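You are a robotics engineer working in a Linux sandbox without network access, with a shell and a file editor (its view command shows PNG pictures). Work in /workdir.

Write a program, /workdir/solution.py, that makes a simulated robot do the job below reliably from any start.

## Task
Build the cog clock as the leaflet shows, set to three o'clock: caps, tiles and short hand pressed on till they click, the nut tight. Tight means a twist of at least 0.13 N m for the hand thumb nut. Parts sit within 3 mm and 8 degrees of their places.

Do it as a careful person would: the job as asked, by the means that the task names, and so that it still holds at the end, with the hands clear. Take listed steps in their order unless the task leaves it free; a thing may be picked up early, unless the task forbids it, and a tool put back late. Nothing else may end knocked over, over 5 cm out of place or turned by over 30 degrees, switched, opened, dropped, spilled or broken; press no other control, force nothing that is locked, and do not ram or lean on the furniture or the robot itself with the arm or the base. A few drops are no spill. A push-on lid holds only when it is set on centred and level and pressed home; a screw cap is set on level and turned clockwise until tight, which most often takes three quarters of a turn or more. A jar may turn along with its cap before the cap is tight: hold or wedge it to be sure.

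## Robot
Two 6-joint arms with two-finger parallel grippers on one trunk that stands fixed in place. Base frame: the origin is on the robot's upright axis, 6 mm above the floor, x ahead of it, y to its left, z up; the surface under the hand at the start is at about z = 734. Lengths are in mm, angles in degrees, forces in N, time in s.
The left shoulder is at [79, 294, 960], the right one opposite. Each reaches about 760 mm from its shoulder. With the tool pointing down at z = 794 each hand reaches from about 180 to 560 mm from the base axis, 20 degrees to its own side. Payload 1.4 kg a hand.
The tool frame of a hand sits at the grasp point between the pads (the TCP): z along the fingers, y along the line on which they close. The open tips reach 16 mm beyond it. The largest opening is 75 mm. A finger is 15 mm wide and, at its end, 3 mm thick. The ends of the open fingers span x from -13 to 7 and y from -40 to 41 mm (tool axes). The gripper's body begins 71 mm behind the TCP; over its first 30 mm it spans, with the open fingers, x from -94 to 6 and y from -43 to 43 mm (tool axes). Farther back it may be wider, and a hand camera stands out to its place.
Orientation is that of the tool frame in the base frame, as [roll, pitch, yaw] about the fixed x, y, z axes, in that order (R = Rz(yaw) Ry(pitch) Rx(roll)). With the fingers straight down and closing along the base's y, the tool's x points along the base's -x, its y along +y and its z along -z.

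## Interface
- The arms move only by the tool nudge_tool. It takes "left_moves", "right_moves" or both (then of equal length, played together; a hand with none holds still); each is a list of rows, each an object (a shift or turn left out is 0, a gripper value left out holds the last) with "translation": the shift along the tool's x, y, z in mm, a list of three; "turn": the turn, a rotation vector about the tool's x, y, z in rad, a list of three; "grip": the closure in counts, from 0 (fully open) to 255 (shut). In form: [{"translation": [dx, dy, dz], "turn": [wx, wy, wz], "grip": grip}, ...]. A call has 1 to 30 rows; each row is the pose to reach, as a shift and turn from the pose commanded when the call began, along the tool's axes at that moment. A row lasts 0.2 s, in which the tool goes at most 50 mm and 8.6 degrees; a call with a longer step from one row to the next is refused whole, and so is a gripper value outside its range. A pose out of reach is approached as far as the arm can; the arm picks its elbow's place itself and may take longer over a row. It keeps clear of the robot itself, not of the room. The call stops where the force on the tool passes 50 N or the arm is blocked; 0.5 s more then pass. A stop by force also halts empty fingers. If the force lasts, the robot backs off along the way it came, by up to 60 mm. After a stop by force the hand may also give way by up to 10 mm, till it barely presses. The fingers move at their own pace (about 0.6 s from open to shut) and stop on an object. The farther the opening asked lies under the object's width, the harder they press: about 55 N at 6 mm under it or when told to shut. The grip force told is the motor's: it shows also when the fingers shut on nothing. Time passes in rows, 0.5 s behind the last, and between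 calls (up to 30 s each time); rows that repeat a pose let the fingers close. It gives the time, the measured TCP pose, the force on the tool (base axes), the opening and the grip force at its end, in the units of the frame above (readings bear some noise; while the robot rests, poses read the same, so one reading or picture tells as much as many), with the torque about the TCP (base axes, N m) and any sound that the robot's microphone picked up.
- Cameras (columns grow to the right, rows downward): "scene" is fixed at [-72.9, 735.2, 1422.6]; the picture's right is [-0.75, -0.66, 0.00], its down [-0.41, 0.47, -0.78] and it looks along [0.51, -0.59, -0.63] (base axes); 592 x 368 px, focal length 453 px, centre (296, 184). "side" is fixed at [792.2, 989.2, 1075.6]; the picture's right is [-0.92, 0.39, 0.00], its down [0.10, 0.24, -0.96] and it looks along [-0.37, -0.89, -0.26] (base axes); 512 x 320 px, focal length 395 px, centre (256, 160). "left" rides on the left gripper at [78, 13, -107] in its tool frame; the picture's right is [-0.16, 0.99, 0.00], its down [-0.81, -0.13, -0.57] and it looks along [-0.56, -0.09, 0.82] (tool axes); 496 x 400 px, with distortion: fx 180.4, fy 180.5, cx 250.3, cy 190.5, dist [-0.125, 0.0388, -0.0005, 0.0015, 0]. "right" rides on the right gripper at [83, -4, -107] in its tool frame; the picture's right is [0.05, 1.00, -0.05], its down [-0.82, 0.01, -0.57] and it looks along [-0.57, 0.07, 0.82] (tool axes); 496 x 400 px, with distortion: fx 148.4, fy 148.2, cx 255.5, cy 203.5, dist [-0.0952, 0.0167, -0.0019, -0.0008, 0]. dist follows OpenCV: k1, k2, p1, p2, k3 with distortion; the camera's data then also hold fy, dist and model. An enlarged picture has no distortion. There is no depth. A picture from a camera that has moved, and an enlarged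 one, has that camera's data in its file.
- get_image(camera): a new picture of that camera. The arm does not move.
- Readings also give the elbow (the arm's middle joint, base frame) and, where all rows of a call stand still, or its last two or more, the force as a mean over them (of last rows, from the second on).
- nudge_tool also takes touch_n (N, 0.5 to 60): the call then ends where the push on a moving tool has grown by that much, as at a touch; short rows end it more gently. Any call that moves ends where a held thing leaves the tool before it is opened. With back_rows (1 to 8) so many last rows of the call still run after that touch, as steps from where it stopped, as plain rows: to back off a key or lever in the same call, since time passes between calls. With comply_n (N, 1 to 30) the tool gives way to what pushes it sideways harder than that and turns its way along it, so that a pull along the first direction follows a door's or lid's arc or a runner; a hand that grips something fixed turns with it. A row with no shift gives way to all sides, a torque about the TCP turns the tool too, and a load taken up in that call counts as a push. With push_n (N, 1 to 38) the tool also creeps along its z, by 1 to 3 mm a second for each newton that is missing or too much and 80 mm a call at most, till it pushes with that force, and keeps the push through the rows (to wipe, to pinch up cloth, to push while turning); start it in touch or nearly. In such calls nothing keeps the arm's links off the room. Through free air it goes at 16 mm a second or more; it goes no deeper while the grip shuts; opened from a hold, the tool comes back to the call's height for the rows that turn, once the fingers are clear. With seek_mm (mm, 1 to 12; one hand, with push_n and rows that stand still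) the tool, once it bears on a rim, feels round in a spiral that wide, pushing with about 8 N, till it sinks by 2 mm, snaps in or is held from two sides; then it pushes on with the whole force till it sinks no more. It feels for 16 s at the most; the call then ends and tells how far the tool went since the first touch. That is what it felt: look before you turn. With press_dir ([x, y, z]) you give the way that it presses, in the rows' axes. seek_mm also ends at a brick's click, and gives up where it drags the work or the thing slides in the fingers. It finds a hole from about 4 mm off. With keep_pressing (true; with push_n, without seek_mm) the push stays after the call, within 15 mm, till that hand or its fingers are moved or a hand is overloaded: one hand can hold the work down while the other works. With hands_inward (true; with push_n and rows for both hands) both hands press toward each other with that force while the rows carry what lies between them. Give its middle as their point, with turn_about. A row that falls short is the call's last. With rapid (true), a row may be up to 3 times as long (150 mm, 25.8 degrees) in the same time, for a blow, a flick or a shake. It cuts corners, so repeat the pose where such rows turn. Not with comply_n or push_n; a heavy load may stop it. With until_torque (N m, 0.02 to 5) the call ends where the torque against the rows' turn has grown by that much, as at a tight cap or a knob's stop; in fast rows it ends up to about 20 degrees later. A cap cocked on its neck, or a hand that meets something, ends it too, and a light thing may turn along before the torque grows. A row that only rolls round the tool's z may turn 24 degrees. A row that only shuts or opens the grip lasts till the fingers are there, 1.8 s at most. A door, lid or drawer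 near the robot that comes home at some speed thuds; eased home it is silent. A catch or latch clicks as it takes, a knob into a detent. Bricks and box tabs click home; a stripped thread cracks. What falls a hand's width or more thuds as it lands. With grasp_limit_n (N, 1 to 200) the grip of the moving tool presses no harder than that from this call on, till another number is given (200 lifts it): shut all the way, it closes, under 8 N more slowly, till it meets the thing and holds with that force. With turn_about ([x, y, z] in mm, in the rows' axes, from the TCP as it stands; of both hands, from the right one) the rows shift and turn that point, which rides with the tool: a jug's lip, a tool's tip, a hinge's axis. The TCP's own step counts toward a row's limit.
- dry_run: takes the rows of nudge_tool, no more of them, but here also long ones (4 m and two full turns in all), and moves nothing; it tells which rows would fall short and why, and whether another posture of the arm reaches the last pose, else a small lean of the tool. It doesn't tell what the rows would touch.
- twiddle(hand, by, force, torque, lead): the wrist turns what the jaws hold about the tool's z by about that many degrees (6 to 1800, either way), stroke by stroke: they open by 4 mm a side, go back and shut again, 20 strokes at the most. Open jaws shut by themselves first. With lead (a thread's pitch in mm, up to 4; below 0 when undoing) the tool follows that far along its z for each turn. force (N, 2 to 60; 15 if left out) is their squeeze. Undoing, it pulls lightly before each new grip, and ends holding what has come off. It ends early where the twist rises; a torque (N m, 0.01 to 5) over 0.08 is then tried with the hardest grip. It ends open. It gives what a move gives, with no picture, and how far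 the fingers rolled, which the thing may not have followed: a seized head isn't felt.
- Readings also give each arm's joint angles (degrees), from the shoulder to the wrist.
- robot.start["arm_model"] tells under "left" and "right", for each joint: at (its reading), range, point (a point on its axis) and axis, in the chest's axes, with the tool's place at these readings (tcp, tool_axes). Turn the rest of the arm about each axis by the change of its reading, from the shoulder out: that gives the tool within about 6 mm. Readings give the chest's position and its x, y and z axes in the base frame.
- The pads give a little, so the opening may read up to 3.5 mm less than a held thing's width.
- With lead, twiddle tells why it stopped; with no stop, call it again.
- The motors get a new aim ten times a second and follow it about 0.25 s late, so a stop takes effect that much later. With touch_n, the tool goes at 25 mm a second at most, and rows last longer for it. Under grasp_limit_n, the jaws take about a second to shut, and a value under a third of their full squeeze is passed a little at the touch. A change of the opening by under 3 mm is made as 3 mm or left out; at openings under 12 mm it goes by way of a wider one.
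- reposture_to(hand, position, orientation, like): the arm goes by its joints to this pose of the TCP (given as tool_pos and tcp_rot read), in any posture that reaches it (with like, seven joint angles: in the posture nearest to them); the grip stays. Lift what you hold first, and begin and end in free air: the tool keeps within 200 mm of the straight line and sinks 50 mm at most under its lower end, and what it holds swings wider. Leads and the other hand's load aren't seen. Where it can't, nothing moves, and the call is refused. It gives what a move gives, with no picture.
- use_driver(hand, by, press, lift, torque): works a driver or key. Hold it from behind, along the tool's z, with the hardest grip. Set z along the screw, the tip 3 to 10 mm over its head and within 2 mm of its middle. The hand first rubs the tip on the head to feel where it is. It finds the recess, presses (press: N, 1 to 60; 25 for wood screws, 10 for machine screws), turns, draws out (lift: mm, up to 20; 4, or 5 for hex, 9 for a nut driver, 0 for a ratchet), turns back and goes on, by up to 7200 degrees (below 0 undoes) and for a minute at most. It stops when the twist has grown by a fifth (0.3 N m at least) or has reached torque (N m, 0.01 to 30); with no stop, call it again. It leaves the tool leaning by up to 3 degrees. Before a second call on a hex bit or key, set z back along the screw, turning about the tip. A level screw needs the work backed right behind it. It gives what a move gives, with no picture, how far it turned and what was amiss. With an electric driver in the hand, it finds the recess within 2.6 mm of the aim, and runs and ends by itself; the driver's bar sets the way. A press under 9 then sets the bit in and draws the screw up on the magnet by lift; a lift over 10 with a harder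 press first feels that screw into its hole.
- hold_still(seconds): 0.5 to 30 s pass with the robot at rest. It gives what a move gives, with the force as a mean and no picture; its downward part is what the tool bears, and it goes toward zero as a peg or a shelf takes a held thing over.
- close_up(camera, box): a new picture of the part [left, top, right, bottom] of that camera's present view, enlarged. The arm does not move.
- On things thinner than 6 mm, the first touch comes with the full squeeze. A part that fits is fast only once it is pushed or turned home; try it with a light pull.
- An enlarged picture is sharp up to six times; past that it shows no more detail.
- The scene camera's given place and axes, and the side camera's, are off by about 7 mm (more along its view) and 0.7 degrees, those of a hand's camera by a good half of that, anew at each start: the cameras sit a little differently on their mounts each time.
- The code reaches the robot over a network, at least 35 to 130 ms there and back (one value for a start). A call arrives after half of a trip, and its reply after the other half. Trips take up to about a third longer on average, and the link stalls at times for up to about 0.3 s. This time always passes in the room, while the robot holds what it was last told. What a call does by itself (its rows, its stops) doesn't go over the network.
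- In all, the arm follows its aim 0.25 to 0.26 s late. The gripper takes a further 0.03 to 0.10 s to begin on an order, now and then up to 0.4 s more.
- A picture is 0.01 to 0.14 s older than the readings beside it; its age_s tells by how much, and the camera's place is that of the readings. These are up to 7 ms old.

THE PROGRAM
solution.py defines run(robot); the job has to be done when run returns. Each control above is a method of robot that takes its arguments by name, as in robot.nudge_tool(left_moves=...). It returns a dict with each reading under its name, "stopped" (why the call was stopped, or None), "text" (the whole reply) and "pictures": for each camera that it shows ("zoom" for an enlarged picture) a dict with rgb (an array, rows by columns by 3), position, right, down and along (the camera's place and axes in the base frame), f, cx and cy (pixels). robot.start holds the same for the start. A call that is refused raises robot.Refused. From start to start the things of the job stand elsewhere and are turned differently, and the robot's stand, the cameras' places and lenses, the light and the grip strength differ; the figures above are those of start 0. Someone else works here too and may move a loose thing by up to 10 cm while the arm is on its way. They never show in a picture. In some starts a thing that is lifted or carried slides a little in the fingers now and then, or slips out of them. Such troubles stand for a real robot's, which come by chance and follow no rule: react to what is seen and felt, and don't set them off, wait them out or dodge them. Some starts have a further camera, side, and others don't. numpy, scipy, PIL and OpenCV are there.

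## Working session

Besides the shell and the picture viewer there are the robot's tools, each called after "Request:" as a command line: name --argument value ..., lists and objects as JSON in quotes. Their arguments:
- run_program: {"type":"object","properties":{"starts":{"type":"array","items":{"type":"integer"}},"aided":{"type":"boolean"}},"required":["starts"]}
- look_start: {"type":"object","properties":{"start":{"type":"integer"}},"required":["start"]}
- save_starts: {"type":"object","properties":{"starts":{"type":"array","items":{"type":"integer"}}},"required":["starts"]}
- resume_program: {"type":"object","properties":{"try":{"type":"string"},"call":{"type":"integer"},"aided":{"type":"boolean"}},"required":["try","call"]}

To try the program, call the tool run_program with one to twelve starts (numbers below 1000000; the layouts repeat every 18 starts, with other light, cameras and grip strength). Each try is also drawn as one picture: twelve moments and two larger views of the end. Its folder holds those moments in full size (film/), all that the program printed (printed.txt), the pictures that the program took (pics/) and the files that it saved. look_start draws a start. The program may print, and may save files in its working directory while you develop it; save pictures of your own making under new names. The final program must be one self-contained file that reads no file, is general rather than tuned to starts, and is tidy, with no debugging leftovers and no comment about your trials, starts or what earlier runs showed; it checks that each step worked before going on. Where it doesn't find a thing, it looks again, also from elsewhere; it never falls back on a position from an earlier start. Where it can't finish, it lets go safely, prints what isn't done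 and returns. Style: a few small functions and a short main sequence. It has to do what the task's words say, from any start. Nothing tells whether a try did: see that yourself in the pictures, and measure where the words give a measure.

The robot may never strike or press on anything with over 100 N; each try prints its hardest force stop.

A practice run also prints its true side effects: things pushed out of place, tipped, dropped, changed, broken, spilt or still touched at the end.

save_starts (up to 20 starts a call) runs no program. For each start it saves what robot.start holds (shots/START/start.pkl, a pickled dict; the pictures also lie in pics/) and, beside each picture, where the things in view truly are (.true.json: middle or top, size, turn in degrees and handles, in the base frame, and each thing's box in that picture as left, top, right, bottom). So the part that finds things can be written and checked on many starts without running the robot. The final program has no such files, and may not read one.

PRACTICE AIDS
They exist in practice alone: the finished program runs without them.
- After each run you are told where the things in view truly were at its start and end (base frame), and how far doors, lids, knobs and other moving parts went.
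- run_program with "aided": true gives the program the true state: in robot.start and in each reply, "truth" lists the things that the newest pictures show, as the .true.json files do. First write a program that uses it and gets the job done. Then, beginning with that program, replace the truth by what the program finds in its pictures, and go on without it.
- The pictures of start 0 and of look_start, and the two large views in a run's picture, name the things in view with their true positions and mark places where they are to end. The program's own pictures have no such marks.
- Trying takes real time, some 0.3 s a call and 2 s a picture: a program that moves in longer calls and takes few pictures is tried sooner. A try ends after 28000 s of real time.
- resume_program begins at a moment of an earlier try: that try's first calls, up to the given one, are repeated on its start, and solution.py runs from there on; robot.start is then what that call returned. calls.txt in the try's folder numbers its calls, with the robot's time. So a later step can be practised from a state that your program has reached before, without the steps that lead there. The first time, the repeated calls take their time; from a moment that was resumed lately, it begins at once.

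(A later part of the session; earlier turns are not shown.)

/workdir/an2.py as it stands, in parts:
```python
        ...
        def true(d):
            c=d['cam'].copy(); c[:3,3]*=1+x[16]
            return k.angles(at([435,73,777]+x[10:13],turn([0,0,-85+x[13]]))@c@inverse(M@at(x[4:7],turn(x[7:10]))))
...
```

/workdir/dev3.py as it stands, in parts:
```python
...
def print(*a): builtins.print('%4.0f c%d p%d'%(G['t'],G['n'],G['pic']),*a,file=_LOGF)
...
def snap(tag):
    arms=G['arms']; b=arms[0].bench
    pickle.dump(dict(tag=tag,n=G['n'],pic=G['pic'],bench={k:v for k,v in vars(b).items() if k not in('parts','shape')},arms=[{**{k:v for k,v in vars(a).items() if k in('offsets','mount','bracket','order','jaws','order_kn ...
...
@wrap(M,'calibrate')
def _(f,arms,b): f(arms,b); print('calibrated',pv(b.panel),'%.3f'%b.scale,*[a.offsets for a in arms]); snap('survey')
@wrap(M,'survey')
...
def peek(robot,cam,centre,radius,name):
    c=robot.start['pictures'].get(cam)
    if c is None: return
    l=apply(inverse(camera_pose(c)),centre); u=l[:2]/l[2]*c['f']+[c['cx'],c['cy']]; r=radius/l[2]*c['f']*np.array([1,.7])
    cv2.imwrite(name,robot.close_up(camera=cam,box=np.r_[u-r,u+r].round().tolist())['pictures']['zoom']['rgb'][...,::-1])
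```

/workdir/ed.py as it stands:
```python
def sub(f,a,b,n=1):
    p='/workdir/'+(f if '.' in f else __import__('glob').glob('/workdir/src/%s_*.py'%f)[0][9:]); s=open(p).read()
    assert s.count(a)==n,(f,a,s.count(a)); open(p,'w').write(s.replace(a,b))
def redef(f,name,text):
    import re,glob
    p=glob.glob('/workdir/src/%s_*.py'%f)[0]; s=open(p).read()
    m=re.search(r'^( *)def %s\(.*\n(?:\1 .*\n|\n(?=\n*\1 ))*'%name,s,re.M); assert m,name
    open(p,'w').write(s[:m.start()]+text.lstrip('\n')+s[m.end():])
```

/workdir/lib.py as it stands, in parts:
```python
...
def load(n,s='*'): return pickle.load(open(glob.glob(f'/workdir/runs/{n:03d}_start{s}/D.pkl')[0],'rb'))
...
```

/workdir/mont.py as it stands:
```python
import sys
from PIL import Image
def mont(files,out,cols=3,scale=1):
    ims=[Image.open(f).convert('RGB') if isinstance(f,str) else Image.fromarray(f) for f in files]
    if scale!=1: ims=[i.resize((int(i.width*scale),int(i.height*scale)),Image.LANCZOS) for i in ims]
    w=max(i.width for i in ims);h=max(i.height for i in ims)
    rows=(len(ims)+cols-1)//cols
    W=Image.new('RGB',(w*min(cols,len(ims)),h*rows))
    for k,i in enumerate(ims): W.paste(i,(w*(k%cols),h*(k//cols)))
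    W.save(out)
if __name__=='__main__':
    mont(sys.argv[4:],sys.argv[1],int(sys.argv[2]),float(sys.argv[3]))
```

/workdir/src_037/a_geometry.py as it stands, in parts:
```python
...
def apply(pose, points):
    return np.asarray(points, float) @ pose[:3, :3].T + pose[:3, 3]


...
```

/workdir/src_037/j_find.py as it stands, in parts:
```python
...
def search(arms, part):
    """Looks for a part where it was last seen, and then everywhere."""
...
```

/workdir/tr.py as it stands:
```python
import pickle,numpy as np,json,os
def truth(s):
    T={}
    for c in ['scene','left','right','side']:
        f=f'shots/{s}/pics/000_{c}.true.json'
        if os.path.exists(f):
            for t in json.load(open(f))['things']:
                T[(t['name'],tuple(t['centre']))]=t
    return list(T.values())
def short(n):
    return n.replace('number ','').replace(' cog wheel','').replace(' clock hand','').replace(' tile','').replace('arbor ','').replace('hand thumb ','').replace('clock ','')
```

```bash
cd /workdir && grep -H "Trying" runs/037_start*/log.txt | cut -c10-130; grep -B7 -A3 "missed\|hard to" runs/037_start{54,60,62}/log.txt | cut -c14-16,24-150
```

```text
start54/log.txt: 683 c412 p209 Trying again: the tile VI is hard to make out.
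start55/log.txt: 373 c263 p141 Trying again: the cap at 4 does not sit right in the fingers.
start60/log.txt: 455 c332 p185 Trying again: the fingers have missed the cap at 12.
start62/log.txt: 632 c418 p215 Trying again: the fingers have missed the tile VI.
start62/log.txt: 659 c430 p218 Trying again: the fingers have missed the tile VI.
start68/log.txt: 427 c293 p147 Trying again: the cap at 8 does not sit right in the fingers.
start68/log.txt: 806 c515 p217 Trying again: the long hand is not in the fingers.
start68/log.txt: 892 c571 p242 Trying again: the long hand does not go onto its pin.
start68/log.txt:1018 c661 p284 Trying again: the nut does not go onto its pin.
start71/log.txt: 360 c261 p143 Trying again: the cap at 4 does not sit right in the fingers.
start71/log.txt: 451 c315 p160 Trying again: the cap at 8 does not sit right in the fingers.
start71/log.txt: 525 c360 p172 Trying again: the cap at 12 does not sit right in the fingers.
t54t- 635 c403 p206   id tile VI [348.  53.] z-7.6 tilt 89 ( tile VI 0.45 tile III 0.16 )
t54t- 635 c403 p206  plan left lean 55/35 j4 138 STAGED cost 2.1
t54t- 654 c406 p207   id tile VI [347.  58.] z-9.9 tilt 92 ( tile VI 0.53 tile VI 0.35 )
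t54t- 654 c406 p207  plan right lean 65/27 j4 93 STAGED cost 5.2
t54t- 668 c409 p208   id tile VI [347.  59.] z-13.7 tilt 86 ( tile VI 0.42 tile VI 0.33 )
t54t- 668 c409 p208  plan left lean 55/31 j4 130 STAGED cost 2.8
t54t- 683 c412 p209   id tile VI [346.  57.] z-9.9 tilt 92 ( tile VI 0.49 tile VI 0.34 )
t54t: 683 c412 p209 Trying again: the tile VI is hard to make out.
t54t- 683 c412 p209  plan right lean 65/27 j4 93 STAGED cost 5.3
t54t- 697 c415 p210   id tile VI [348.  58.] z-12.8 tilt 90 ( tile VI 0.33 tile VI 0.33 )
t54t- 703 c418 p210   creep [ 0.2 -2.   1.7] 2 [ 0.3 -0.3  0.3] F [-2.3 -3.6  2.9]

t60t- 428 c319 p180   no [605. -80. 767.] ( tile IX 0.09 tile XII 0.08 )
t60t- 428 c320 p181   no [685.  33. 767.] ( long hand 0.15 short hand 0.12 )
t60t- 428 c321 p182   no [730.  15. 767.] ( long hand 0.14 short hand 0.13 )
t60t- 434 c324 p184   id cap at 12 [320.  -1.] z+2.1 tilt 89 ( cap at 12 0.33 cap at 12 0.26 )
t60t- 434 c324 p184  plan left lean 70/24 j4 102 STAGED cost 4.0
t60t- 447 c328 p185   id cap at 12 [324.   2.] z+1.0 tilt 87 ( cap at 12 0.39 cap at 12 0.28 )
t60t- 450 c329 p185   creep [0.3 0.1 1.1] 0 [0.3 0.1 1.1] F [0.4 0.1 2.1]
t60t: 455 c332 p185 Trying again: the fingers have missed the cap at 12.
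t60t- 455 c332 p185  search cap at 12 [318.8   1.3 770.9]
t60t- 460 c335 p187   no [318.   5. 767.] ( cap at 12 0.31 cap at 12 0.31 )
t60t- 460 c336 p188   no [343. -36. 767.] ( tile VI 0.07 long hand 0.07 )

t62t- 595 c399 p212   seatcost inf j4 99
t62t- 605 c403 p212  set down tile VI [401.3 -57.5 752.9]
t62t- 605 c403 p212  search tile VI [401.3 -57.5 752.9]
t62t- 608 c406 p214   id tile VI [398. -61.] z-1.9 tilt 90 ( tile VI 0.53 tile VI 0.17 )
t62t- 608 c406 p214  plan left lean 55/35 j4 44 STAGED cost 6.9
t62t- 620 c409 p215   id tile VI [398. -60.] z+0.8 tilt 90 ( tile VI 0.51 long hand 0.24 )
t62t- 626 c415 p215   creep [-1.6 -0.3  0.3] 5 [ 0.2  0.1 -1.1] F [-3.6  3.8  0. ]
t62t: 632 c418 p215 Trying again: the fingers have missed the tile VI.
t62t- 632 c418 p215  search tile VI [401.6 -57.2 754.8]
t62t- 642 c422 p217   id tile VI [416. -43.] z+1.3 tilt 88 ( tile VI 0.54 tile III 0.15 )
t62t- 642 c422 p217  plan right lean 60/28 j4 73 STAGED cost 3.6
t62t- 649 c424 p218   id tile VI [414. -46.] z-7.9 tilt 87 ( tile VI 0.41 tile VI 0.29 )
t62t- 655 c427 p218   creep [-1.   0.6  2.5] 2 [0.1 0.2 0.1] F [-7.  -2.   2.8]
t62t: 659 c430 p218 Trying again: the fingers have missed the tile VI.
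t62t- 659 c430 p218  search tile VI [416.7 -50.1 749.3]
t62t- 663 c433 p220   id tile VI [416. -42.] z+1.6 tilt 87 ( tile VI 0.53 tile VI 0.11 )
t62t- 663 c433 p220  plan right lean 50/38 j4 83 STAGED cost 3.9
```

```bash
cd /workdir && sed -n '/PART tile VI/,/PART tile III/p' runs/037_start62/log.txt | cut -c1-130; cat sh.py; python3 sh.py 37 62 211 212 214 215 217 218 220 221
```

```text
 552 c374 p201 PART tile VI
 552 c374 p201  search tile VI None
 560 c378 p203   no [ 390. -313.  750.] ( tile VI 0.18 tile VI 0.18 )
 560 c379 p204   no [ 429. -324.  750.] ( tile VI 0.07 nut 0.07 )
 560 c380 p205   no [ 477. -319.  750.] ( nut 0.06 short hand -0.02 )
 560 c381 p206   no [ 368. -212.  750.] ( nut 0.06 tile VI 0.05 )
 560 c382 p207   no [ 433. -175.  750.] ( nut 0.50 short hand 0.12 )
 560 c383 p208   no [ 509. -320.  750.] ( nut 0.06 tile VI -0.13 )
 560 c384 p209   no [ 513. -350.  750.] ( nut 0.04 short hand -0.10 )
 560 c385 p210   id tile VI [ 576. -315.] z-11.9 tilt 90 ( tile VI 0.51 tile VI 0.17 )
 560 c385 p210  plan right lean 105/15 j4 50 STAGED cost 3.3
 582 c387 p211   id tile VI [ 584. -319.] z-10.7 tilt 89 ( tile VI 0.52 tile VI 0.25 )
 591 c396 p211   creep [-1.8  1.7  1.9] 8 [-1.3 -0.3 -1.3] F [ 7.2 -0.5 -1.8]
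 595 c399 p212   held 0.45 vis 1.0 open 23.0/12.2 22.6/52.9 [-0.7 -0.1 -0.7 -0.2  0.5  0.5]
 595 c399 p212   seatcost inf j4 99
 605 c403 p212  set down tile VI [401.3 -57.5 752.9]
 605 c403 p212  search tile VI [401.3 -57.5 752.9]
 608 c406 p214   id tile VI [398. -61.] z-1.9 tilt 90 ( tile VI 0.53 tile VI 0.17 )
 608 c406 p214  plan left lean 55/35 j4 44 STAGED cost 6.9
 620 c409 p215   id tile VI [398. -60.] z+0.8 tilt 90 ( tile VI 0.51 long hand 0.24 )
 626 c415 p215   creep [-1.6 -0.3  0.3] 5 [ 0.2  0.1 -1.1] F [-3.6  3.8  0. ]
 632 c418 p215 Trying again: the fingers have missed the tile VI.
 632 c418 p215  search tile VI [401.6 -57.2 754.8]
 642 c422 p217   id tile VI [416. -43.] z+1.3 tilt 88 ( tile VI 0.54 tile III 0.15 )
 642 c422 p217  plan right lean 60/28 j4 73 STAGED cost 3.6
 649 c424 p218   id tile VI [414. -46.] z-7.9 tilt 87 ( tile VI 0.41 tile VI 0.29 )
 655 c427 p218   creep [-1.   0.6  2.5] 2 [0.1 0.2 0.1] F [-7.  -2.   2.8]
 659 c430 p218 Trying again: the fingers have missed the tile VI.
 659 c430 p218  search tile VI [416.7 -50.1 749.3]
 663 c433 p220   id tile VI [416. -42.] z+1.6 tilt 87 ( tile VI 0.53 tile VI 0.11 )
 663 c433 p220  plan right lean 50/38 j4 83 STAGED cost 3.9
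 671 c435 p221   id tile VI [415. -43.] z-2.0 tilt 90 ( tile VI 0.51 tile VI 0.35 )
 671 c435 p221  plan right lean 50/40 j4 69 STAGED cost 5.5
 676 c437 p222   id tile VI [414. -44.] z-1.4 tilt 91 ( tile VI 0.57 tile III 0.23 )
 680 c440 p222   creep [-0.8 -1.3  0.6] 2 [ 0.4 -0.7 -0.5] F [2.4 0.7 0.7]
 684 c443 p223   held 0.65 vis 1.0 open 23.0/15.4 22.6/54.3 [-0.9 -0.  -0.5  0.2 -0.3 -0.1]
 684 c443 p223   seatcost inf j4 14
 696 c448 p223  set down tile VI [ 412.9 -215.3  752.3]
 696 c448 p223  plan right lean 15/15 j4 116 direct cost 0.2
 701 c450 p224   id tile VI [ 416. -215.] z-0.7 tilt 0 ( tile VI 0.56 tile VI 0.56 )
 705 c453 p224   creep [-1.6  0.1  0.8] 2 [-1.   0.3 -0.3] F [-5.1 -1.9  1.5]
 709 c456 p225   held 0.51 vis 1.0 open 17.2/13.8 16.6/55.9 [1.  0.1 0.9 0.3 0.2 0. ]
 709 c456 p225   seatcost 0.5 j4 55
 713 c459 p227   seat 0.61 0.35 [-1.9  1.6 17.8  0.3 -0.9 -0.6] F [-1.5 -0.2  2.2]
 719 c462 p229   seat 0.62 0.30 [ 0.5 -0.2  1.1  0.   0.1 -0. ] F [2.2 2.3 2.3]
 723 c464 p229    ! nudge_tool heard: snap
 724 c465 p229   press [12, 21] clicked
 727 c469 p231   confirm 0.67 [-0.   0.2  0.1] tilt 0 yaw -0.4
 727 c469 p231 PART tile III
from lib import *
import sys
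I=[int(a) for a in sys.argv[3:]]
mont([draw(view_of(d),[],text=f"{i} {d['tag']} t{d['t']:.0f}") for i,d in zip(I,pics(int(sys.argv[1]),sys.argv[2],I))],'v/a.png',4,.7 if len(I)>2 else 1)
```

View /workdir/v/a.png

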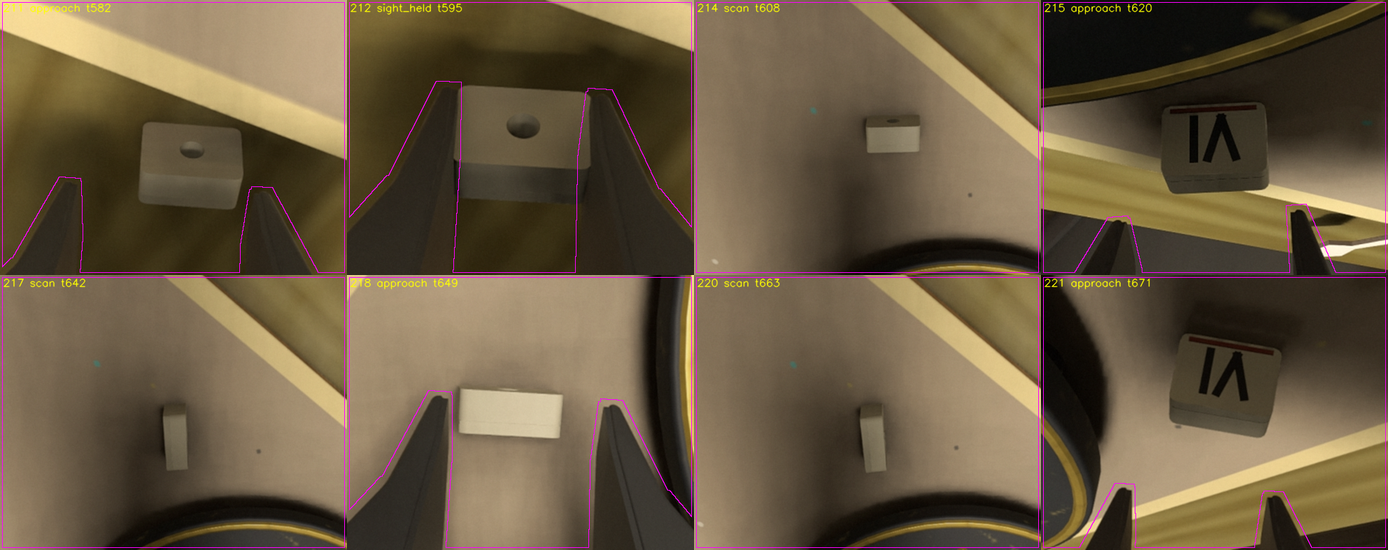

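```bash
cd /workdir; grep -n -i "leaflet" t*.py an*.py | head -5; python3 -c "
import json;d=json.load(open('shots/68/pics/000_scene.true.json'));print([ (t.get('name') or t) for t in (d if isinstance(d,list) else d.get('things',d))][:30])" | cut -c1-900; ls v | head -40
```

```text
an10.py:4:    d=[d for d in load(11,s) if d['tag']=='leaflet']
['copper cog wheel', 'silver cog wheel', 'teal cog wheel', 'gold cog wheel', 'red cog wheel', 'blue cog wheel', 'long clock hand', 'arbor cap', 'arbor cap', 'arbor cap', 'number twelve tile', 'number three tile', 'number six tile', 'number nine tile', 'short clock hand', 'hand thumb nut']
a.png
b.png
c.png
m0.png
m1.png
```

View /workdir/runs/037_start68/film.png

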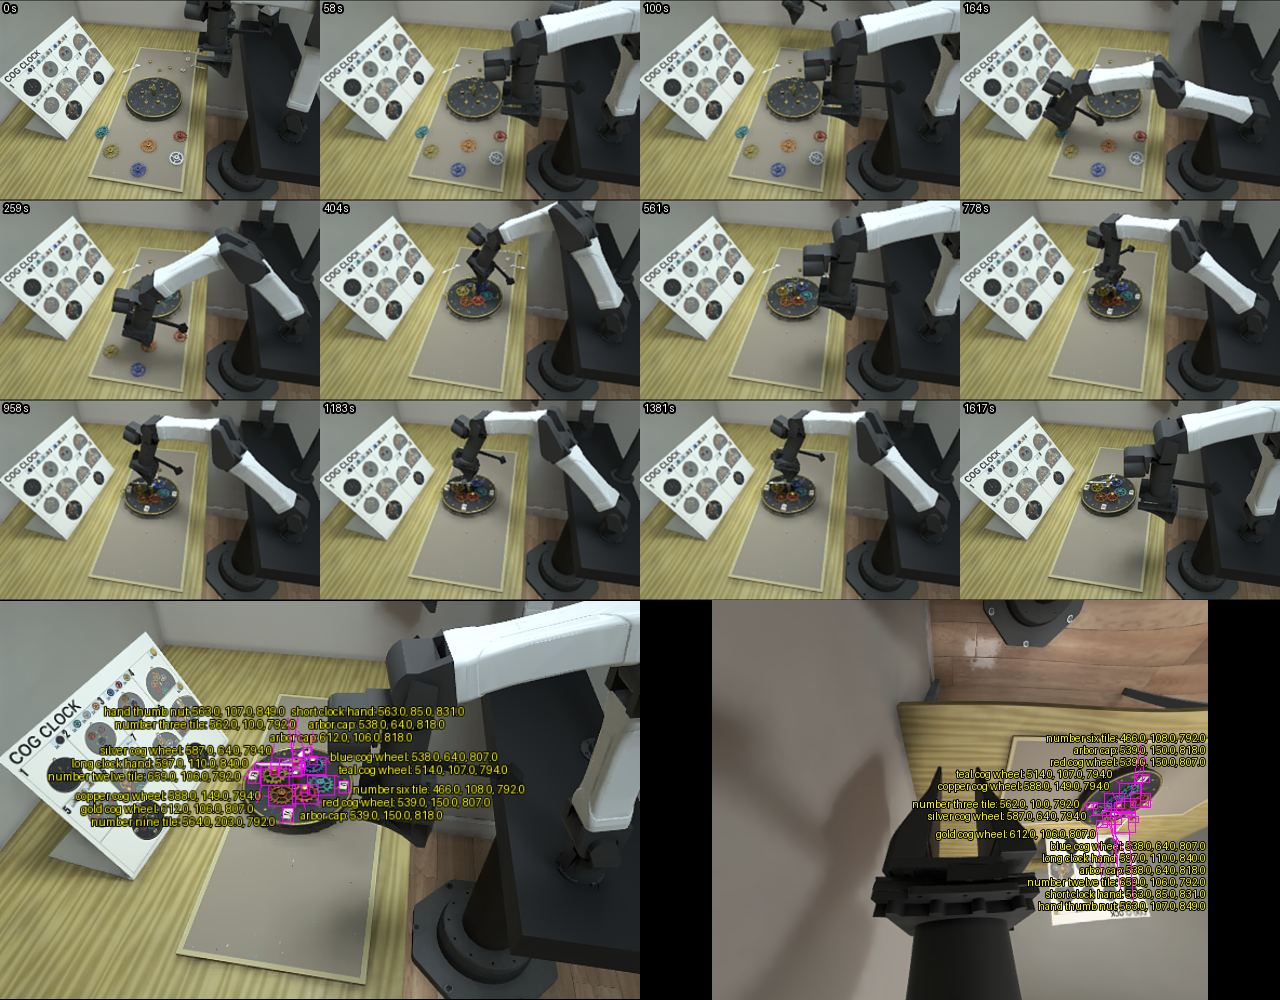

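```bash
cd /workdir; grep -h "tiles = " src_0*/c_kit.py runs/01[2-8]_start*/solution.py | sort | uniq -c
```

```text
     18     tiles = [("IX", 9, 27), ("VI", 6, 24), ("III", 3, 21), ("XII", 12, 30)]
```

```bash
cd /workdir && cat src/a_geometry.py src/b_edges.py src/e_linkage.py src/f_hand.py src/i_calibrate.py
```

```text
"""Builds the cog clock: finds each part by its edges, then steers it onto its pin by sight and touch."""
import contextlib
import itertools
import re

import cv2
import numpy as np
from scipy.optimize import least_squares
from scipy.spatial import KDTree
from scipy.spatial.transform import Rotation

X, Y, Z = np.eye(3)


# ---------------------------------------------------------------- poses (4 x 4, mm and degrees)

def shift(*offset):
    pose = np.eye(4)
    pose[:3, 3] = np.ravel(offset)
    return pose


def turn(vector):
    pose = np.eye(4)
    pose[:3, :3] = cv2.Rodrigues(np.radians(vector))[0]
    return pose


def turn_of(pose):
    return Rotation.from_matrix(pose[:3, :3]).as_rotvec(degrees=True)


def at(position, attitude):
    pose = np.eye(4)
    pose[:3, :3], pose[:3, 3] = attitude[:3, :3], position
    return pose


def inverse(pose):
    return at(-pose[:3, :3].T @ pose[:3, 3], pose.T)


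def apply(pose, points):
    return np.asarray(points, float) @ pose[:3, :3].T + pose[:3, 3]


def norm(vectors):
    return np.linalg.norm(vectors, axis=-1)


def unit(vectors):
    return vectors / (norm(vectors)[..., None] + 1e-12)


def angle(a, b):
    return np.degrees(np.arccos(np.clip(unit(a) @ unit(b), -1, 1)))


def tilt(pose):
    return angle(pose[:3, 2], Z)


def level(pose):
    return at(pose[:3, 3], swing(pose[:3, 2], Z) @ pose)


def swing(a, b):
    """The shortest turn that takes direction a to direction b."""
    axis = np.cross(a, b)
    return turn(unit(axis if norm(axis) > 1e-9 else np.cross(a, [.6, .7, .4])) * angle(a, b))


# ---------------------------------------------------------------- shapes as tables of edge points

# A row holds: point, tangent, the normals of the two faces that meet there, kind, and polarity
# (1 where the picture is brighter on the left of the tangent, -1 where darker, 0 where it may be either).
RIDGE, GROOVE, OUTLINE = 0, 1, 2


def circle(radius=1.0, count=36):
    a = np.linspace(0, 2 * np.pi, count, endpoint=False)
    return radius / np.cos(np.pi / count) * np.c_[np.cos(a), np.sin(a)]


def rounded_box(length, width, radius):
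    a = np.radians([q * 90 + d for q in range(4) for d in (0, 30, 60, 90)])
    corners = np.repeat([[1, 1], [-1, 1], [-1, -1], [1, -1]], 4, axis=0)
    return corners * [length / 2 - radius, width / 2 - radius] + radius * np.c_[np.cos(a), np.sin(a)]


def segment(a, b, normals, kind, polarity=0, step=1.6):
    count = max(1, round(norm(b - a) / step))
    return [[*(a + (b - a) * (i + .5) / count), *unit(b - a), *normals[0], *normals[1], kind, polarity]
            for i in range(count)]


def flat(polygon, z, polarity=0, step=1.6):
    """Edges of a figure on a face that looks up; polygons run anticlockwise."""
    points = np.c_[polygon, np.full(len(polygon), z)]
    return np.array([row for a, b in zip(points, np.roll(points, -1, 0))
                     for row in segment(a, b, (Z, Z), RIDGE, polarity, step)])


def loft(sections, stands=False):
    """Edges of a body given by its sections, (polygon, height) from the foot up."""
    rings = np.array([np.c_[polygon, np.full(len(polygon), z)] for polygon, z in sections])
    after = np.roll(rings, -1, 1)
    walls = unit(np.cross((after - rings)[:-1], np.diff(rings, axis=0)))
    lid = np.tile(Z, (1, rings.shape[1], 1))
    faces = np.concatenate([lid if stands else -lid, walls, lid])
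    rows = []
    for level, i in np.ndindex(rings.shape[:2]):
        kind = GROOVE if stands and level == 0 else RIDGE
        rows += segment(rings[level, i], after[level, i], faces[level:level + 2, i], kind)
        if level:
            rows += segment(rings[level - 1, i], rings[level, i], walls[level - 1, [i - 1, i]], OUTLINE)
    return np.array(rows)


def solid(polygon, profile, stands=False):
    return loft([(np.multiply(polygon, factor), z) for factor, z in profile], stands)


def moved(edges, pose):
    edges = edges.copy()
    edges[:, :12] = (edges[:, :12].reshape(-1, 3) @ pose[:3, :3].T).reshape(-1, 12)
    edges[:, :3] += pose[:3, 3]
    return edges


def behind(points, eye, posts):
    """Which points are hidden from the eye by upright cylinders (x, y, radius, foot, top)."""
    hidden = np.zeros(len(points), bool)
    ray = eye - points + 1e-9
    for x, y, radius, foot, top in posts:
        ends = (np.array([[foot + .2], [top - .2]]) - points[:, 2]) / ray[:, 2]
        first, last = np.clip(ends.min(0), 0, 1), np.clip(ends.max(0), 0, 1)
        offset = points[:, :2] - [x, y]
        nearest = np.clip(-(offset * ray[:, :2]).sum(1) / norm(ray[:, :2]) ** 2, first, last)
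        hidden |= (last > first) & (norm(offset + nearest[:, None] * ray[:, :2]) < radius - .2)
    return hidden


class Shape:
    def __init__(self, edges, posts=()):
        self.edges, self.posts = np.vstack(edges), list(posts)

    def scaled(self, factor):
        return Shape([self.edges * np.r_[[factor] * 3, np.ones(11)]], np.multiply(self.posts, factor))

    def turned_part(self, radius):
        """The edges within the radius that look the same however the shape is turned about its axis."""
        out = norm(self.edges[:, :2])
        return Shape([self.edges[(abs((self.edges[:, :2] * self.edges[:, 3:5]).sum(1)) < .15 * out) & (out < radius)]])

    def visible(self, eye):
        e = self.edges
        view = eye - e[:, :3]
        one, two = (view * e[:, 6:9]).sum(1) > 0, (view * e[:, 9:12]).sum(1) > 0
        e = e[np.choose(e[:, 12].astype(int), [one | two, one & two, one != two])]
        return e[~behind(e[:, :3], eye, self.posts)]


# ---------------------------------------------------------------- the arms

DOWN = np.diag([-1., 1, -1, 1])


def tool_attitude(heading, lean=0):
    """Fingers down, the camera on the side away from the heading; lean tips the fingers along the heading."""
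    return turn(heading * Z) @ turn(-lean * Y) @ DOWN


class Linkage:
    """Forward and inverse kinematics of an arm's six joints."""

    HOME = np.array([0., 0, 90, 90, 90, 0])

    def __init__(self, model, chest):
        used = [0, 1, 3, 4, 5, 6]
        self.low, self.high = np.array(model["range"])[used].T
        self.zero, self.axes = np.array(model["at"])[used], unit(np.array(model["axis"])[used])
        self.points = np.array(model["point"])[used] + chest
        attitude = Rotation.from_matrix(np.transpose(model["tool_axes"])).as_matrix()
        self.tool = at(np.add(model["tcp"], chest), attitude)
        links = self.links(self.HOME)
        self.points = np.array([apply(link, point) for link, point in zip(links, self.points)])
        self.axes = np.array([link[:3, :3] @ axis for link, axis in zip(links, self.axes)]).round()
        self.tool, self.zero = links[-1] @ self.tool, self.HOME
        self.wrist = np.r_[self.points[5, :2], self.points[4, 2], 1]

    def links(self, angles):
        turns = [shift(point) @ turn(axis * change) @ shift(-point)
                 for point, axis, change in zip(self.points, self.axes, angles - self.zero)]
        return list(itertools.accumulate(turns, np.matmul))

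    def forward(self, angles):
        return self.links(angles)[-1] @ self.tool

    def levers(self, angles, point):
        """How far a point of the hand moves along each axis (columns) for a radian of each joint (rows)."""
        return np.array([np.cross(link[:3, :3] @ axis, point - apply(link, origin))
                         for link, origin, axis in zip(self.links(angles), self.points, self.axes)])

    def heading(self, point):
        x, y = point[:2] - self.points[0, :2]
        return np.degrees(np.arctan2(y, x))

    def solve(self, poses):
        """Joint angles for a stack of tool poses, and the degrees left to the nearest limit (< 0: out of reach)."""
        base, shoulder, elbow, pitch = self.points[:4]
        change = poses @ inverse(self.tool)
        wrist = (change @ self.wrist)[:, :3] - base
        out = norm(wrist[:, :2])
        heading = np.arctan2(wrist[:, 1], wrist[:, 0]) - (self.wrist[1] - base[1]) / out
        attitude = Rotation.from_rotvec(np.outer(-heading, Z)) * Rotation.from_matrix(change[:, :3, :3])
        slope, sway, roll = attitude.as_euler("YXZ").T

        def planar(vector):
            return vector[0] - 1j * vector[2]

        upper, fore, hand = planar(elbow - shoulder), planar(pitch - elbow), planar(self.wrist[:3] - pitch)
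        span = out - 1j * wrist[:, 2] - planar(shoulder - base) - hand * np.exp(1j * slope)
        cosine = (abs(span) ** 2 - abs(upper) ** 2 - abs(fore) ** 2) / (2 * abs(upper * fore))
        bend = np.arccos(np.clip(cosine, -1, 1))
        fold = bend - np.angle(fore / upper)
        lift = np.angle(span / (upper + fore * np.exp(1j * fold)))
        angles = self.HOME + self.axes.sum(1) * np.degrees(np.c_[heading, lift, fold, slope - lift - fold, sway, roll])
        stretch = np.where(cosine < 1, np.degrees(bend) - 8, -8 - 100 * (cosine - 1))
        return angles, np.minimum(np.minimum(angles - self.low, self.high - angles).min(1), stretch)

    def angles(self, pose):
        return self.solve(pose[None])[0][0]


# ---------------------------------------------------------------- the gripper, in its tool frame

WIDEST, FINGERTIP = 75, 16
PLAY = 12  # how much wider than a part the jaws stand when they come for it or leave it
FINGER = [(-71, -94, 6, 20), (-55, -94, 6, 20), (-45, -58, 6, 20), (-35, -41, 6, 16.8), (-12.6, -26.4, 6, 7.45),
          (14.5, -8.8, 6, 2.54), (16, -7.86, 4.5, 1.54)]  # sections: z, from x, to x, thickness


def finger_sections(opening, side):
    inner = opening / 2 + .2
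    return [(np.array([(back, inner), (front, inner), (front, inner + thick), (back, inner + min(thick, 5))])[::side]
             * [1, side], z) for z, back, front, thick in FINGER]


def fingers_shape(opening):
    edges = np.vstack([loft(finger_sections(opening, side)[3:]) for side in (1, -1)])
    edges[:, 12] = OUTLINE
    return Shape([edges[edges[:, 2] > -34]])


def block(low, high):
    (x0, y0, z0), (x1, y1, z1) = low, high
    return np.array([(x, y, z) for z in (z0, z1) for x, y in ((x0, y0), (x1, y0), (x1, y1), (x0, y1))], float)


def gripper_blocks(opening):
    """The fingers and their housing, as blocks of eight corners."""
    rings = [[np.c_[polygon, [z] * 4] for polygon, z in finger_sections(opening, side)] for side in (1, -1)]
    return [np.vstack(pair) for finger in rings for pair in zip(finger, finger[1:])] + [
        block((-94, -45, -130), (6, 45, -71))]


def skin(corners, step):
    """Points all over the faces of a block."""
    cube = corners[[0, 1, 3, 2, 4, 5, 7, 6]].reshape(2, 2, 2, 3)
    shares = [np.linspace([1, 0], [0, 1], int(norm(np.diff(cube, axis=k)).max() / step) + 2) for k in range(3)]
    points = np.einsum("ai,bj,ck,ijkn->abcn", *shares, cube)
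    return points[np.pad(np.zeros(np.subtract(points.shape[:3], 2), bool), 1, constant_values=True)]


def hand_points(opening, mount):
    camera = apply(mount, block((-15, -15, -33), (15, 15, 0)))
    rod, wrist = block((0, -8, -128), (85, 8, -112)), block((-84, -40, -280), (-4, 40, -130))
    return np.vstack([skin(corners, 4 if corners[:, 2].min() > -40 else 9)
                      for corners in gripper_blocks(opening) + [camera, rod]] + [skin(wrist, 25)])


# ---------------------------------------------------------------- finding the panel and the arms' errors

def sight_panel(view, guess, turns):
    """The panel at its nominal size, fitted to a picture from a rough guess, or None."""
    for span in (50, 12):
        guess = fit_rim(view, guess, 114, span)
    quality, pose = match(view, NOMINAL_PANEL, [guess @ turn(by * Z) for by in turns], 6, grain=1.5)
    return pose if quality > .35 else None


def darkest_disc(view, height):
    places = np.dstack([*np.mgrid[150:800:5, -400:500:5], np.full((130, 180), height)])
    pixels = view.project(places)
    seen, light = np.float32(sample(view.clear, pixels)), np.log(sample(view.smooth, pixels).mean(2) + 30)
    radius = norm(np.dstack(np.mgrid[-170:171:5, -170:171:5]))
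    inside, around = (cv2.filter2D(seen * light, -1, zone) / (cv2.filter2D(seen, -1, zone) + 1)
                      for zone in np.float32([radius < 105, abs(radius - 150) < 15]))
    return places.reshape(-1, 3)[(seen * (places[..., 0] > 330) * (around - inside)).argmax()]


def find_panel(arm):
    """Looks for a dark disc from one place after another."""
    for spot in np.array([(400, 100), (380, 260), (340, -30), (450, 180)]):
        arm.travel(at((*spot, 970), tool_attitude(arm.linkage.heading(spot), 15)))
        centre = darkest_disc(arm.look(apply(arm.pose, (0, 0, 200)), 300), 777)
        pose = sight_panel(arm.look(centre, 190), at(centre, turn(-90 * Z)), range(-30, 31, 2))
        if pose is not None:
            return level(pose)
    raise Setback("the clock panel is nowhere to be seen")


def spread(arm, poses, count):
    """Some of the poses, as unlike each other in their joint angles as can be."""
    angles = arm.linkage.solve(poses)[0] * [3, 1, 1, 1, 2, .5]
    chosen = [0]
    while len(chosen) < count:
        chosen.append(norm(angles[:, None] - angles[chosen]).min(1).argmax())
    return poses[sorted(chosen, key=lambda index: angles[index, 5])]


def find_fingers(arm):
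    """Sets the camera's place on the hand by where it sees the fingertips."""
    view = arm.look(apply(arm.pose, 2 * Z), 48)
    view.pose, view.clear[3:-3, 3:-3] = arm.bracket, 1
    guesses = [shift(depth * arm.bracket[:3, 2]) for depth in range(-12, 13, 3)]
    quality, pose = match(view, fingers_shape(arm.jaws), guesses, 12, doubt=(.3, .3, 6), grain=.5)
    return quality, inverse(pose) @ arm.bracket


def gather_sightings(arm, bench):
    """Pairs of joint readings and the camera's pose over the panel; the best view of the fingers sets the mount."""
    sightings, mounts = [], []
    poses = np.concatenate([arm.viewpoints(bench.panel[:3, 3], distance)[:50] for distance in (250, 350)])
    for pose in spread(arm, poses, 8):
        arm.travel(pose, jaws=55)
        view = arm.look(bench.panel[:3, 3], 175)
        panel = sight_panel(view, bench.panel, range(-14, 15, 2))
        if len(mounts) < 3:
            mounts.append(find_fingers(arm))
        if panel is not None:
            sightings.append((arm.linkage.angles(view.pose @ inverse(arm.mount)), inverse(panel) @ view.pose))
    if len(sightings) < 4:
        raise Setback(f"the {arm.side} camera does not make out the panel")
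    arm.mount = max(mounts, key=lambda hit: hit[0])[1]
    return sightings


def calibrate(arms, bench):
    """Finds the joints' offsets, the cameras' mounts and the panel's pose and size that explain all sightings."""
    bench.set_out(find_panel(arms[0]), 1.)
    sightings = [gather_sightings(arm, bench) for arm in arms]

    def unpack(x):
        panel = shift(x[:3]) @ bench.panel @ turn(x[3] * Z)
        return panel, .96 + x[4], [(own[:6], turn(own[6:]) @ arm.mount) for arm, own in zip(arms, x[5:].reshape(2, 9))]

    def misfit(x):
        panel, scale, errors = unpack(x)
        rows = [x / np.r_[50, 50, 50, 20, .04, np.tile([1, 1, 1, 3, 3, 3, .4, .4, .4], 2)]]
        for arm, (offsets, mount), pairs in zip(arms, errors, sightings):
            for angles, camera in pairs:
                seen = panel @ at(camera[:3, 3] * scale, camera) @ inverse(mount)
                error = inverse(arm.linkage.forward(angles + offsets)) @ seen
                rows += [error[:3, 3] / .8, turn_of(error) / .25]
        return np.concatenate(rows)

    panel, scale, errors = unpack(least_squares(misfit, np.zeros(23), loss="soft_l1", x_scale="jac").x)
    bench.set_out(panel, scale)
    for arm, (offsets, mount) in zip(arms, errors):
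        arm.offsets, arm.mount = offsets, mount
```

```bash
cd /workdir
python3 - <<'E'
from lib import *
d=[d for d in load(11,3) if d['tag']=='leaflet']; print(len(d),[x['rgb'].shape for x in d])
mont([x['rgb'] for x in d[:2]],'v/a.png',2,1.6)
E
```

```text
1 [(394, 496, 3)]
```

View /workdir/v/a.png

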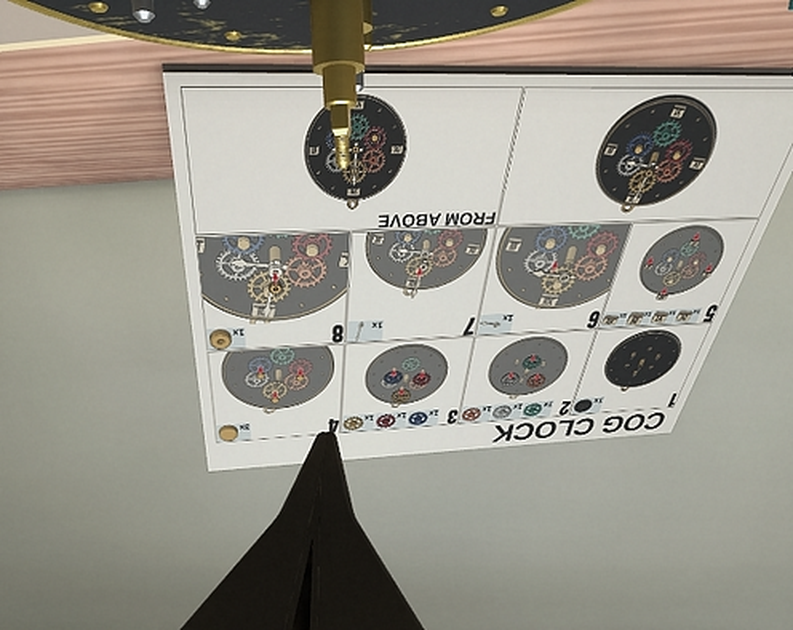

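```bash
cd /workdir && for f in $(grep -l "left the tool" runs/0{19,2[0-9],3[0-7]}_start*/log.txt); do grep -H -B1 -A4 "left the tool" $f | cut -c6-125 | sed 's/.log.txt//'; done | head -70; python3 - <<'E'
import re,glob,numpy as np
R={}
for d in glob.glob('/workdir/runs/03[27]_start*'):
    for l in open(d+'/log.txt'):
        if 'PART' in l: part=l.split('PART')[1].split(); part=part[0] if part[-1]!='cog' else 'cog'
        m=re.search(r'confirm ([\d.]+) \[([^\]]*)\] tilt (\d+) ?(yaw (\S+))?',l)
        if m and float(m[1])>0: e=np.array(m[2].split(),float); R.setdefault(part,[]).append((float(m[1]),np.hypot(*e[:2]),e[2],abs(float(m[5] or 0))))
for k,r in R.items(): r=np.array(r); print(k,len(r),'q min',np.sort(r[:,0])[:4],'lat max',np.sort(r[:,1])[-3:].round(1),'z',np.sort(r[:,2])[[0,1,-2,-1]],'yaw',np.sort(r[:,3])[-3:])
E
```

```text
032_start0- 720 c496 p217   creep [-1.   1.6 -0.1] 3 [ 0.5 -0.3 -0.1] F [ 8.5 -0.2 -3.5]
032_start0: 722 c497 p217    ! nudge_tool stopped in row 1 (left hand): the held thing left the tool; the comman
032_start0- 725 c499 p217 Trying again: the fingers have missed the long hand.
032_start0- 725 c499 p217  search long hand [718.6 172.  738.5]
032_start0- 729 c504 p219   id long hand [730. 163.] z-9.0 tilt 0 ( long hand 0.61 nut 0.23 )
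032_start0- 729 c504 p219  plan left lean 50/50 j4 33 STAGED cost 34.7
037_start68- 803 c513 p217   creep [-2.6 -0.8  0.9] 1 [0.8 0.2 0. ] F [-9.5 -4.3  2. ]
037_start68: 806 c515 p217    ! nudge_tool stopped in row 2 (right hand): the held thing left the tool; the comm
037_start68- 806 c515 p217   held vis 1.0 open 14.9/9.8 0.0/43.5 [0. 0. 0. 0. 0. 0.]
037_start68- 806 c515 p217 Trying again: the long hand is not in the fingers.
037_start68- 806 c515 p217  search long hand [657.2 -65.8 762. ]
037_start68- 810 c520 p219   no [675. -58. 767.] ( long hand 0.06 long hand 0.06 )
cog 144 q min [0.36 0.36 0.37 0.38] lat max [1.1 1.2 1.4] z [-1.1 -1.1  0.7  0.7] yaw [0. 0. 0.]
cap 73 q min [0.23 0.29 0.31 0.32] lat max [1.1 1.2 1.2] z [-1.4 -0.8  1.   1.2] yaw [0. 0. 0.]
tile 96 q min [0.34 0.54 0.58 0.58] lat max [1.3 1.4 1.5] z [-0.9 -0.8  0.8  0.9] yaw [0.9 0.9 1.1]
short 25 q min [0.23 0.28 0.29 0.29] lat max [1.  1.  1.1] z [-0.8 -0.4  0.5  0.6] yaw [0.5 0.6 0.7]
long 24 q min [0.33 0.33 0.34 0.34] lat max [1. 1. 1.] z [0.2 0.9 1.9 2.2] yaw [0.4 0.6 1.5]
nut 49 q min [0.37 0.39 0.39 0.39] lat max [1.3 1.3 1.3] z [-0.2 -0.2  5.   5.1] yaw [0. 0. 0.]
```

```bash
cd /workdir && python3 - <<'E'
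import re,glob
from ed import *
fs=sorted(glob.glob('src/*.py'))
for f in fs:
    s=open(f).read(); s=re.sub(r'\n{4,}','\n\n\n',s).strip('\n')+('\n' if f==fs[-1] else '\n\n\n'); open(f,'w').write(s)
sub('dev3.py','''*[a.offsets for a in arms]); snap('survey')''','''*[a.offsets for a in arms]); peek(arms[0].robot,'scene',apply(b.mat_pose,(0,310,110)),330,'leaflet.png'); snap('survey')''')
E
cat mk.sh; ./mk.sh
```

```text
#!/bin/bash
cd /workdir; cat src/*.py dev3.py "$@" > solution.py
python - <<'P'
import ast,builtins,symtable,glob
src=''.join(open(f).read() for f in sorted(glob.glob('/workdir/src/*.py'))); ast.parse(open('/workdir/solution.py').read())
top=symtable.symtable(src,'s','exec'); known={s.get_name() for s in top.get_symbols() if s.is_assigned() or s.is_imported()}|set(dir(builtins))
def walk(t):
    for s in t.get_symbols():
        if s.is_global() and s.get_name() not in known: print('UNDEFINED',s.get_name(),'in',t.get_name())
        if t.get_type()=='function' and s.is_local() and not s.is_referenced() and s.get_name() not in('_','self','.0') and src.count(s.get_name())<2: print('unused',s.get_name(),t.get_name())
    for c in t.get_children(): walk(c)
walk(top)
for i,l in enumerate(src.split('\n')):
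    if len(l)>120: print('LONG',i+1,l[:60])
print(src.count('\n'),'lines')
P
1658 lines
```

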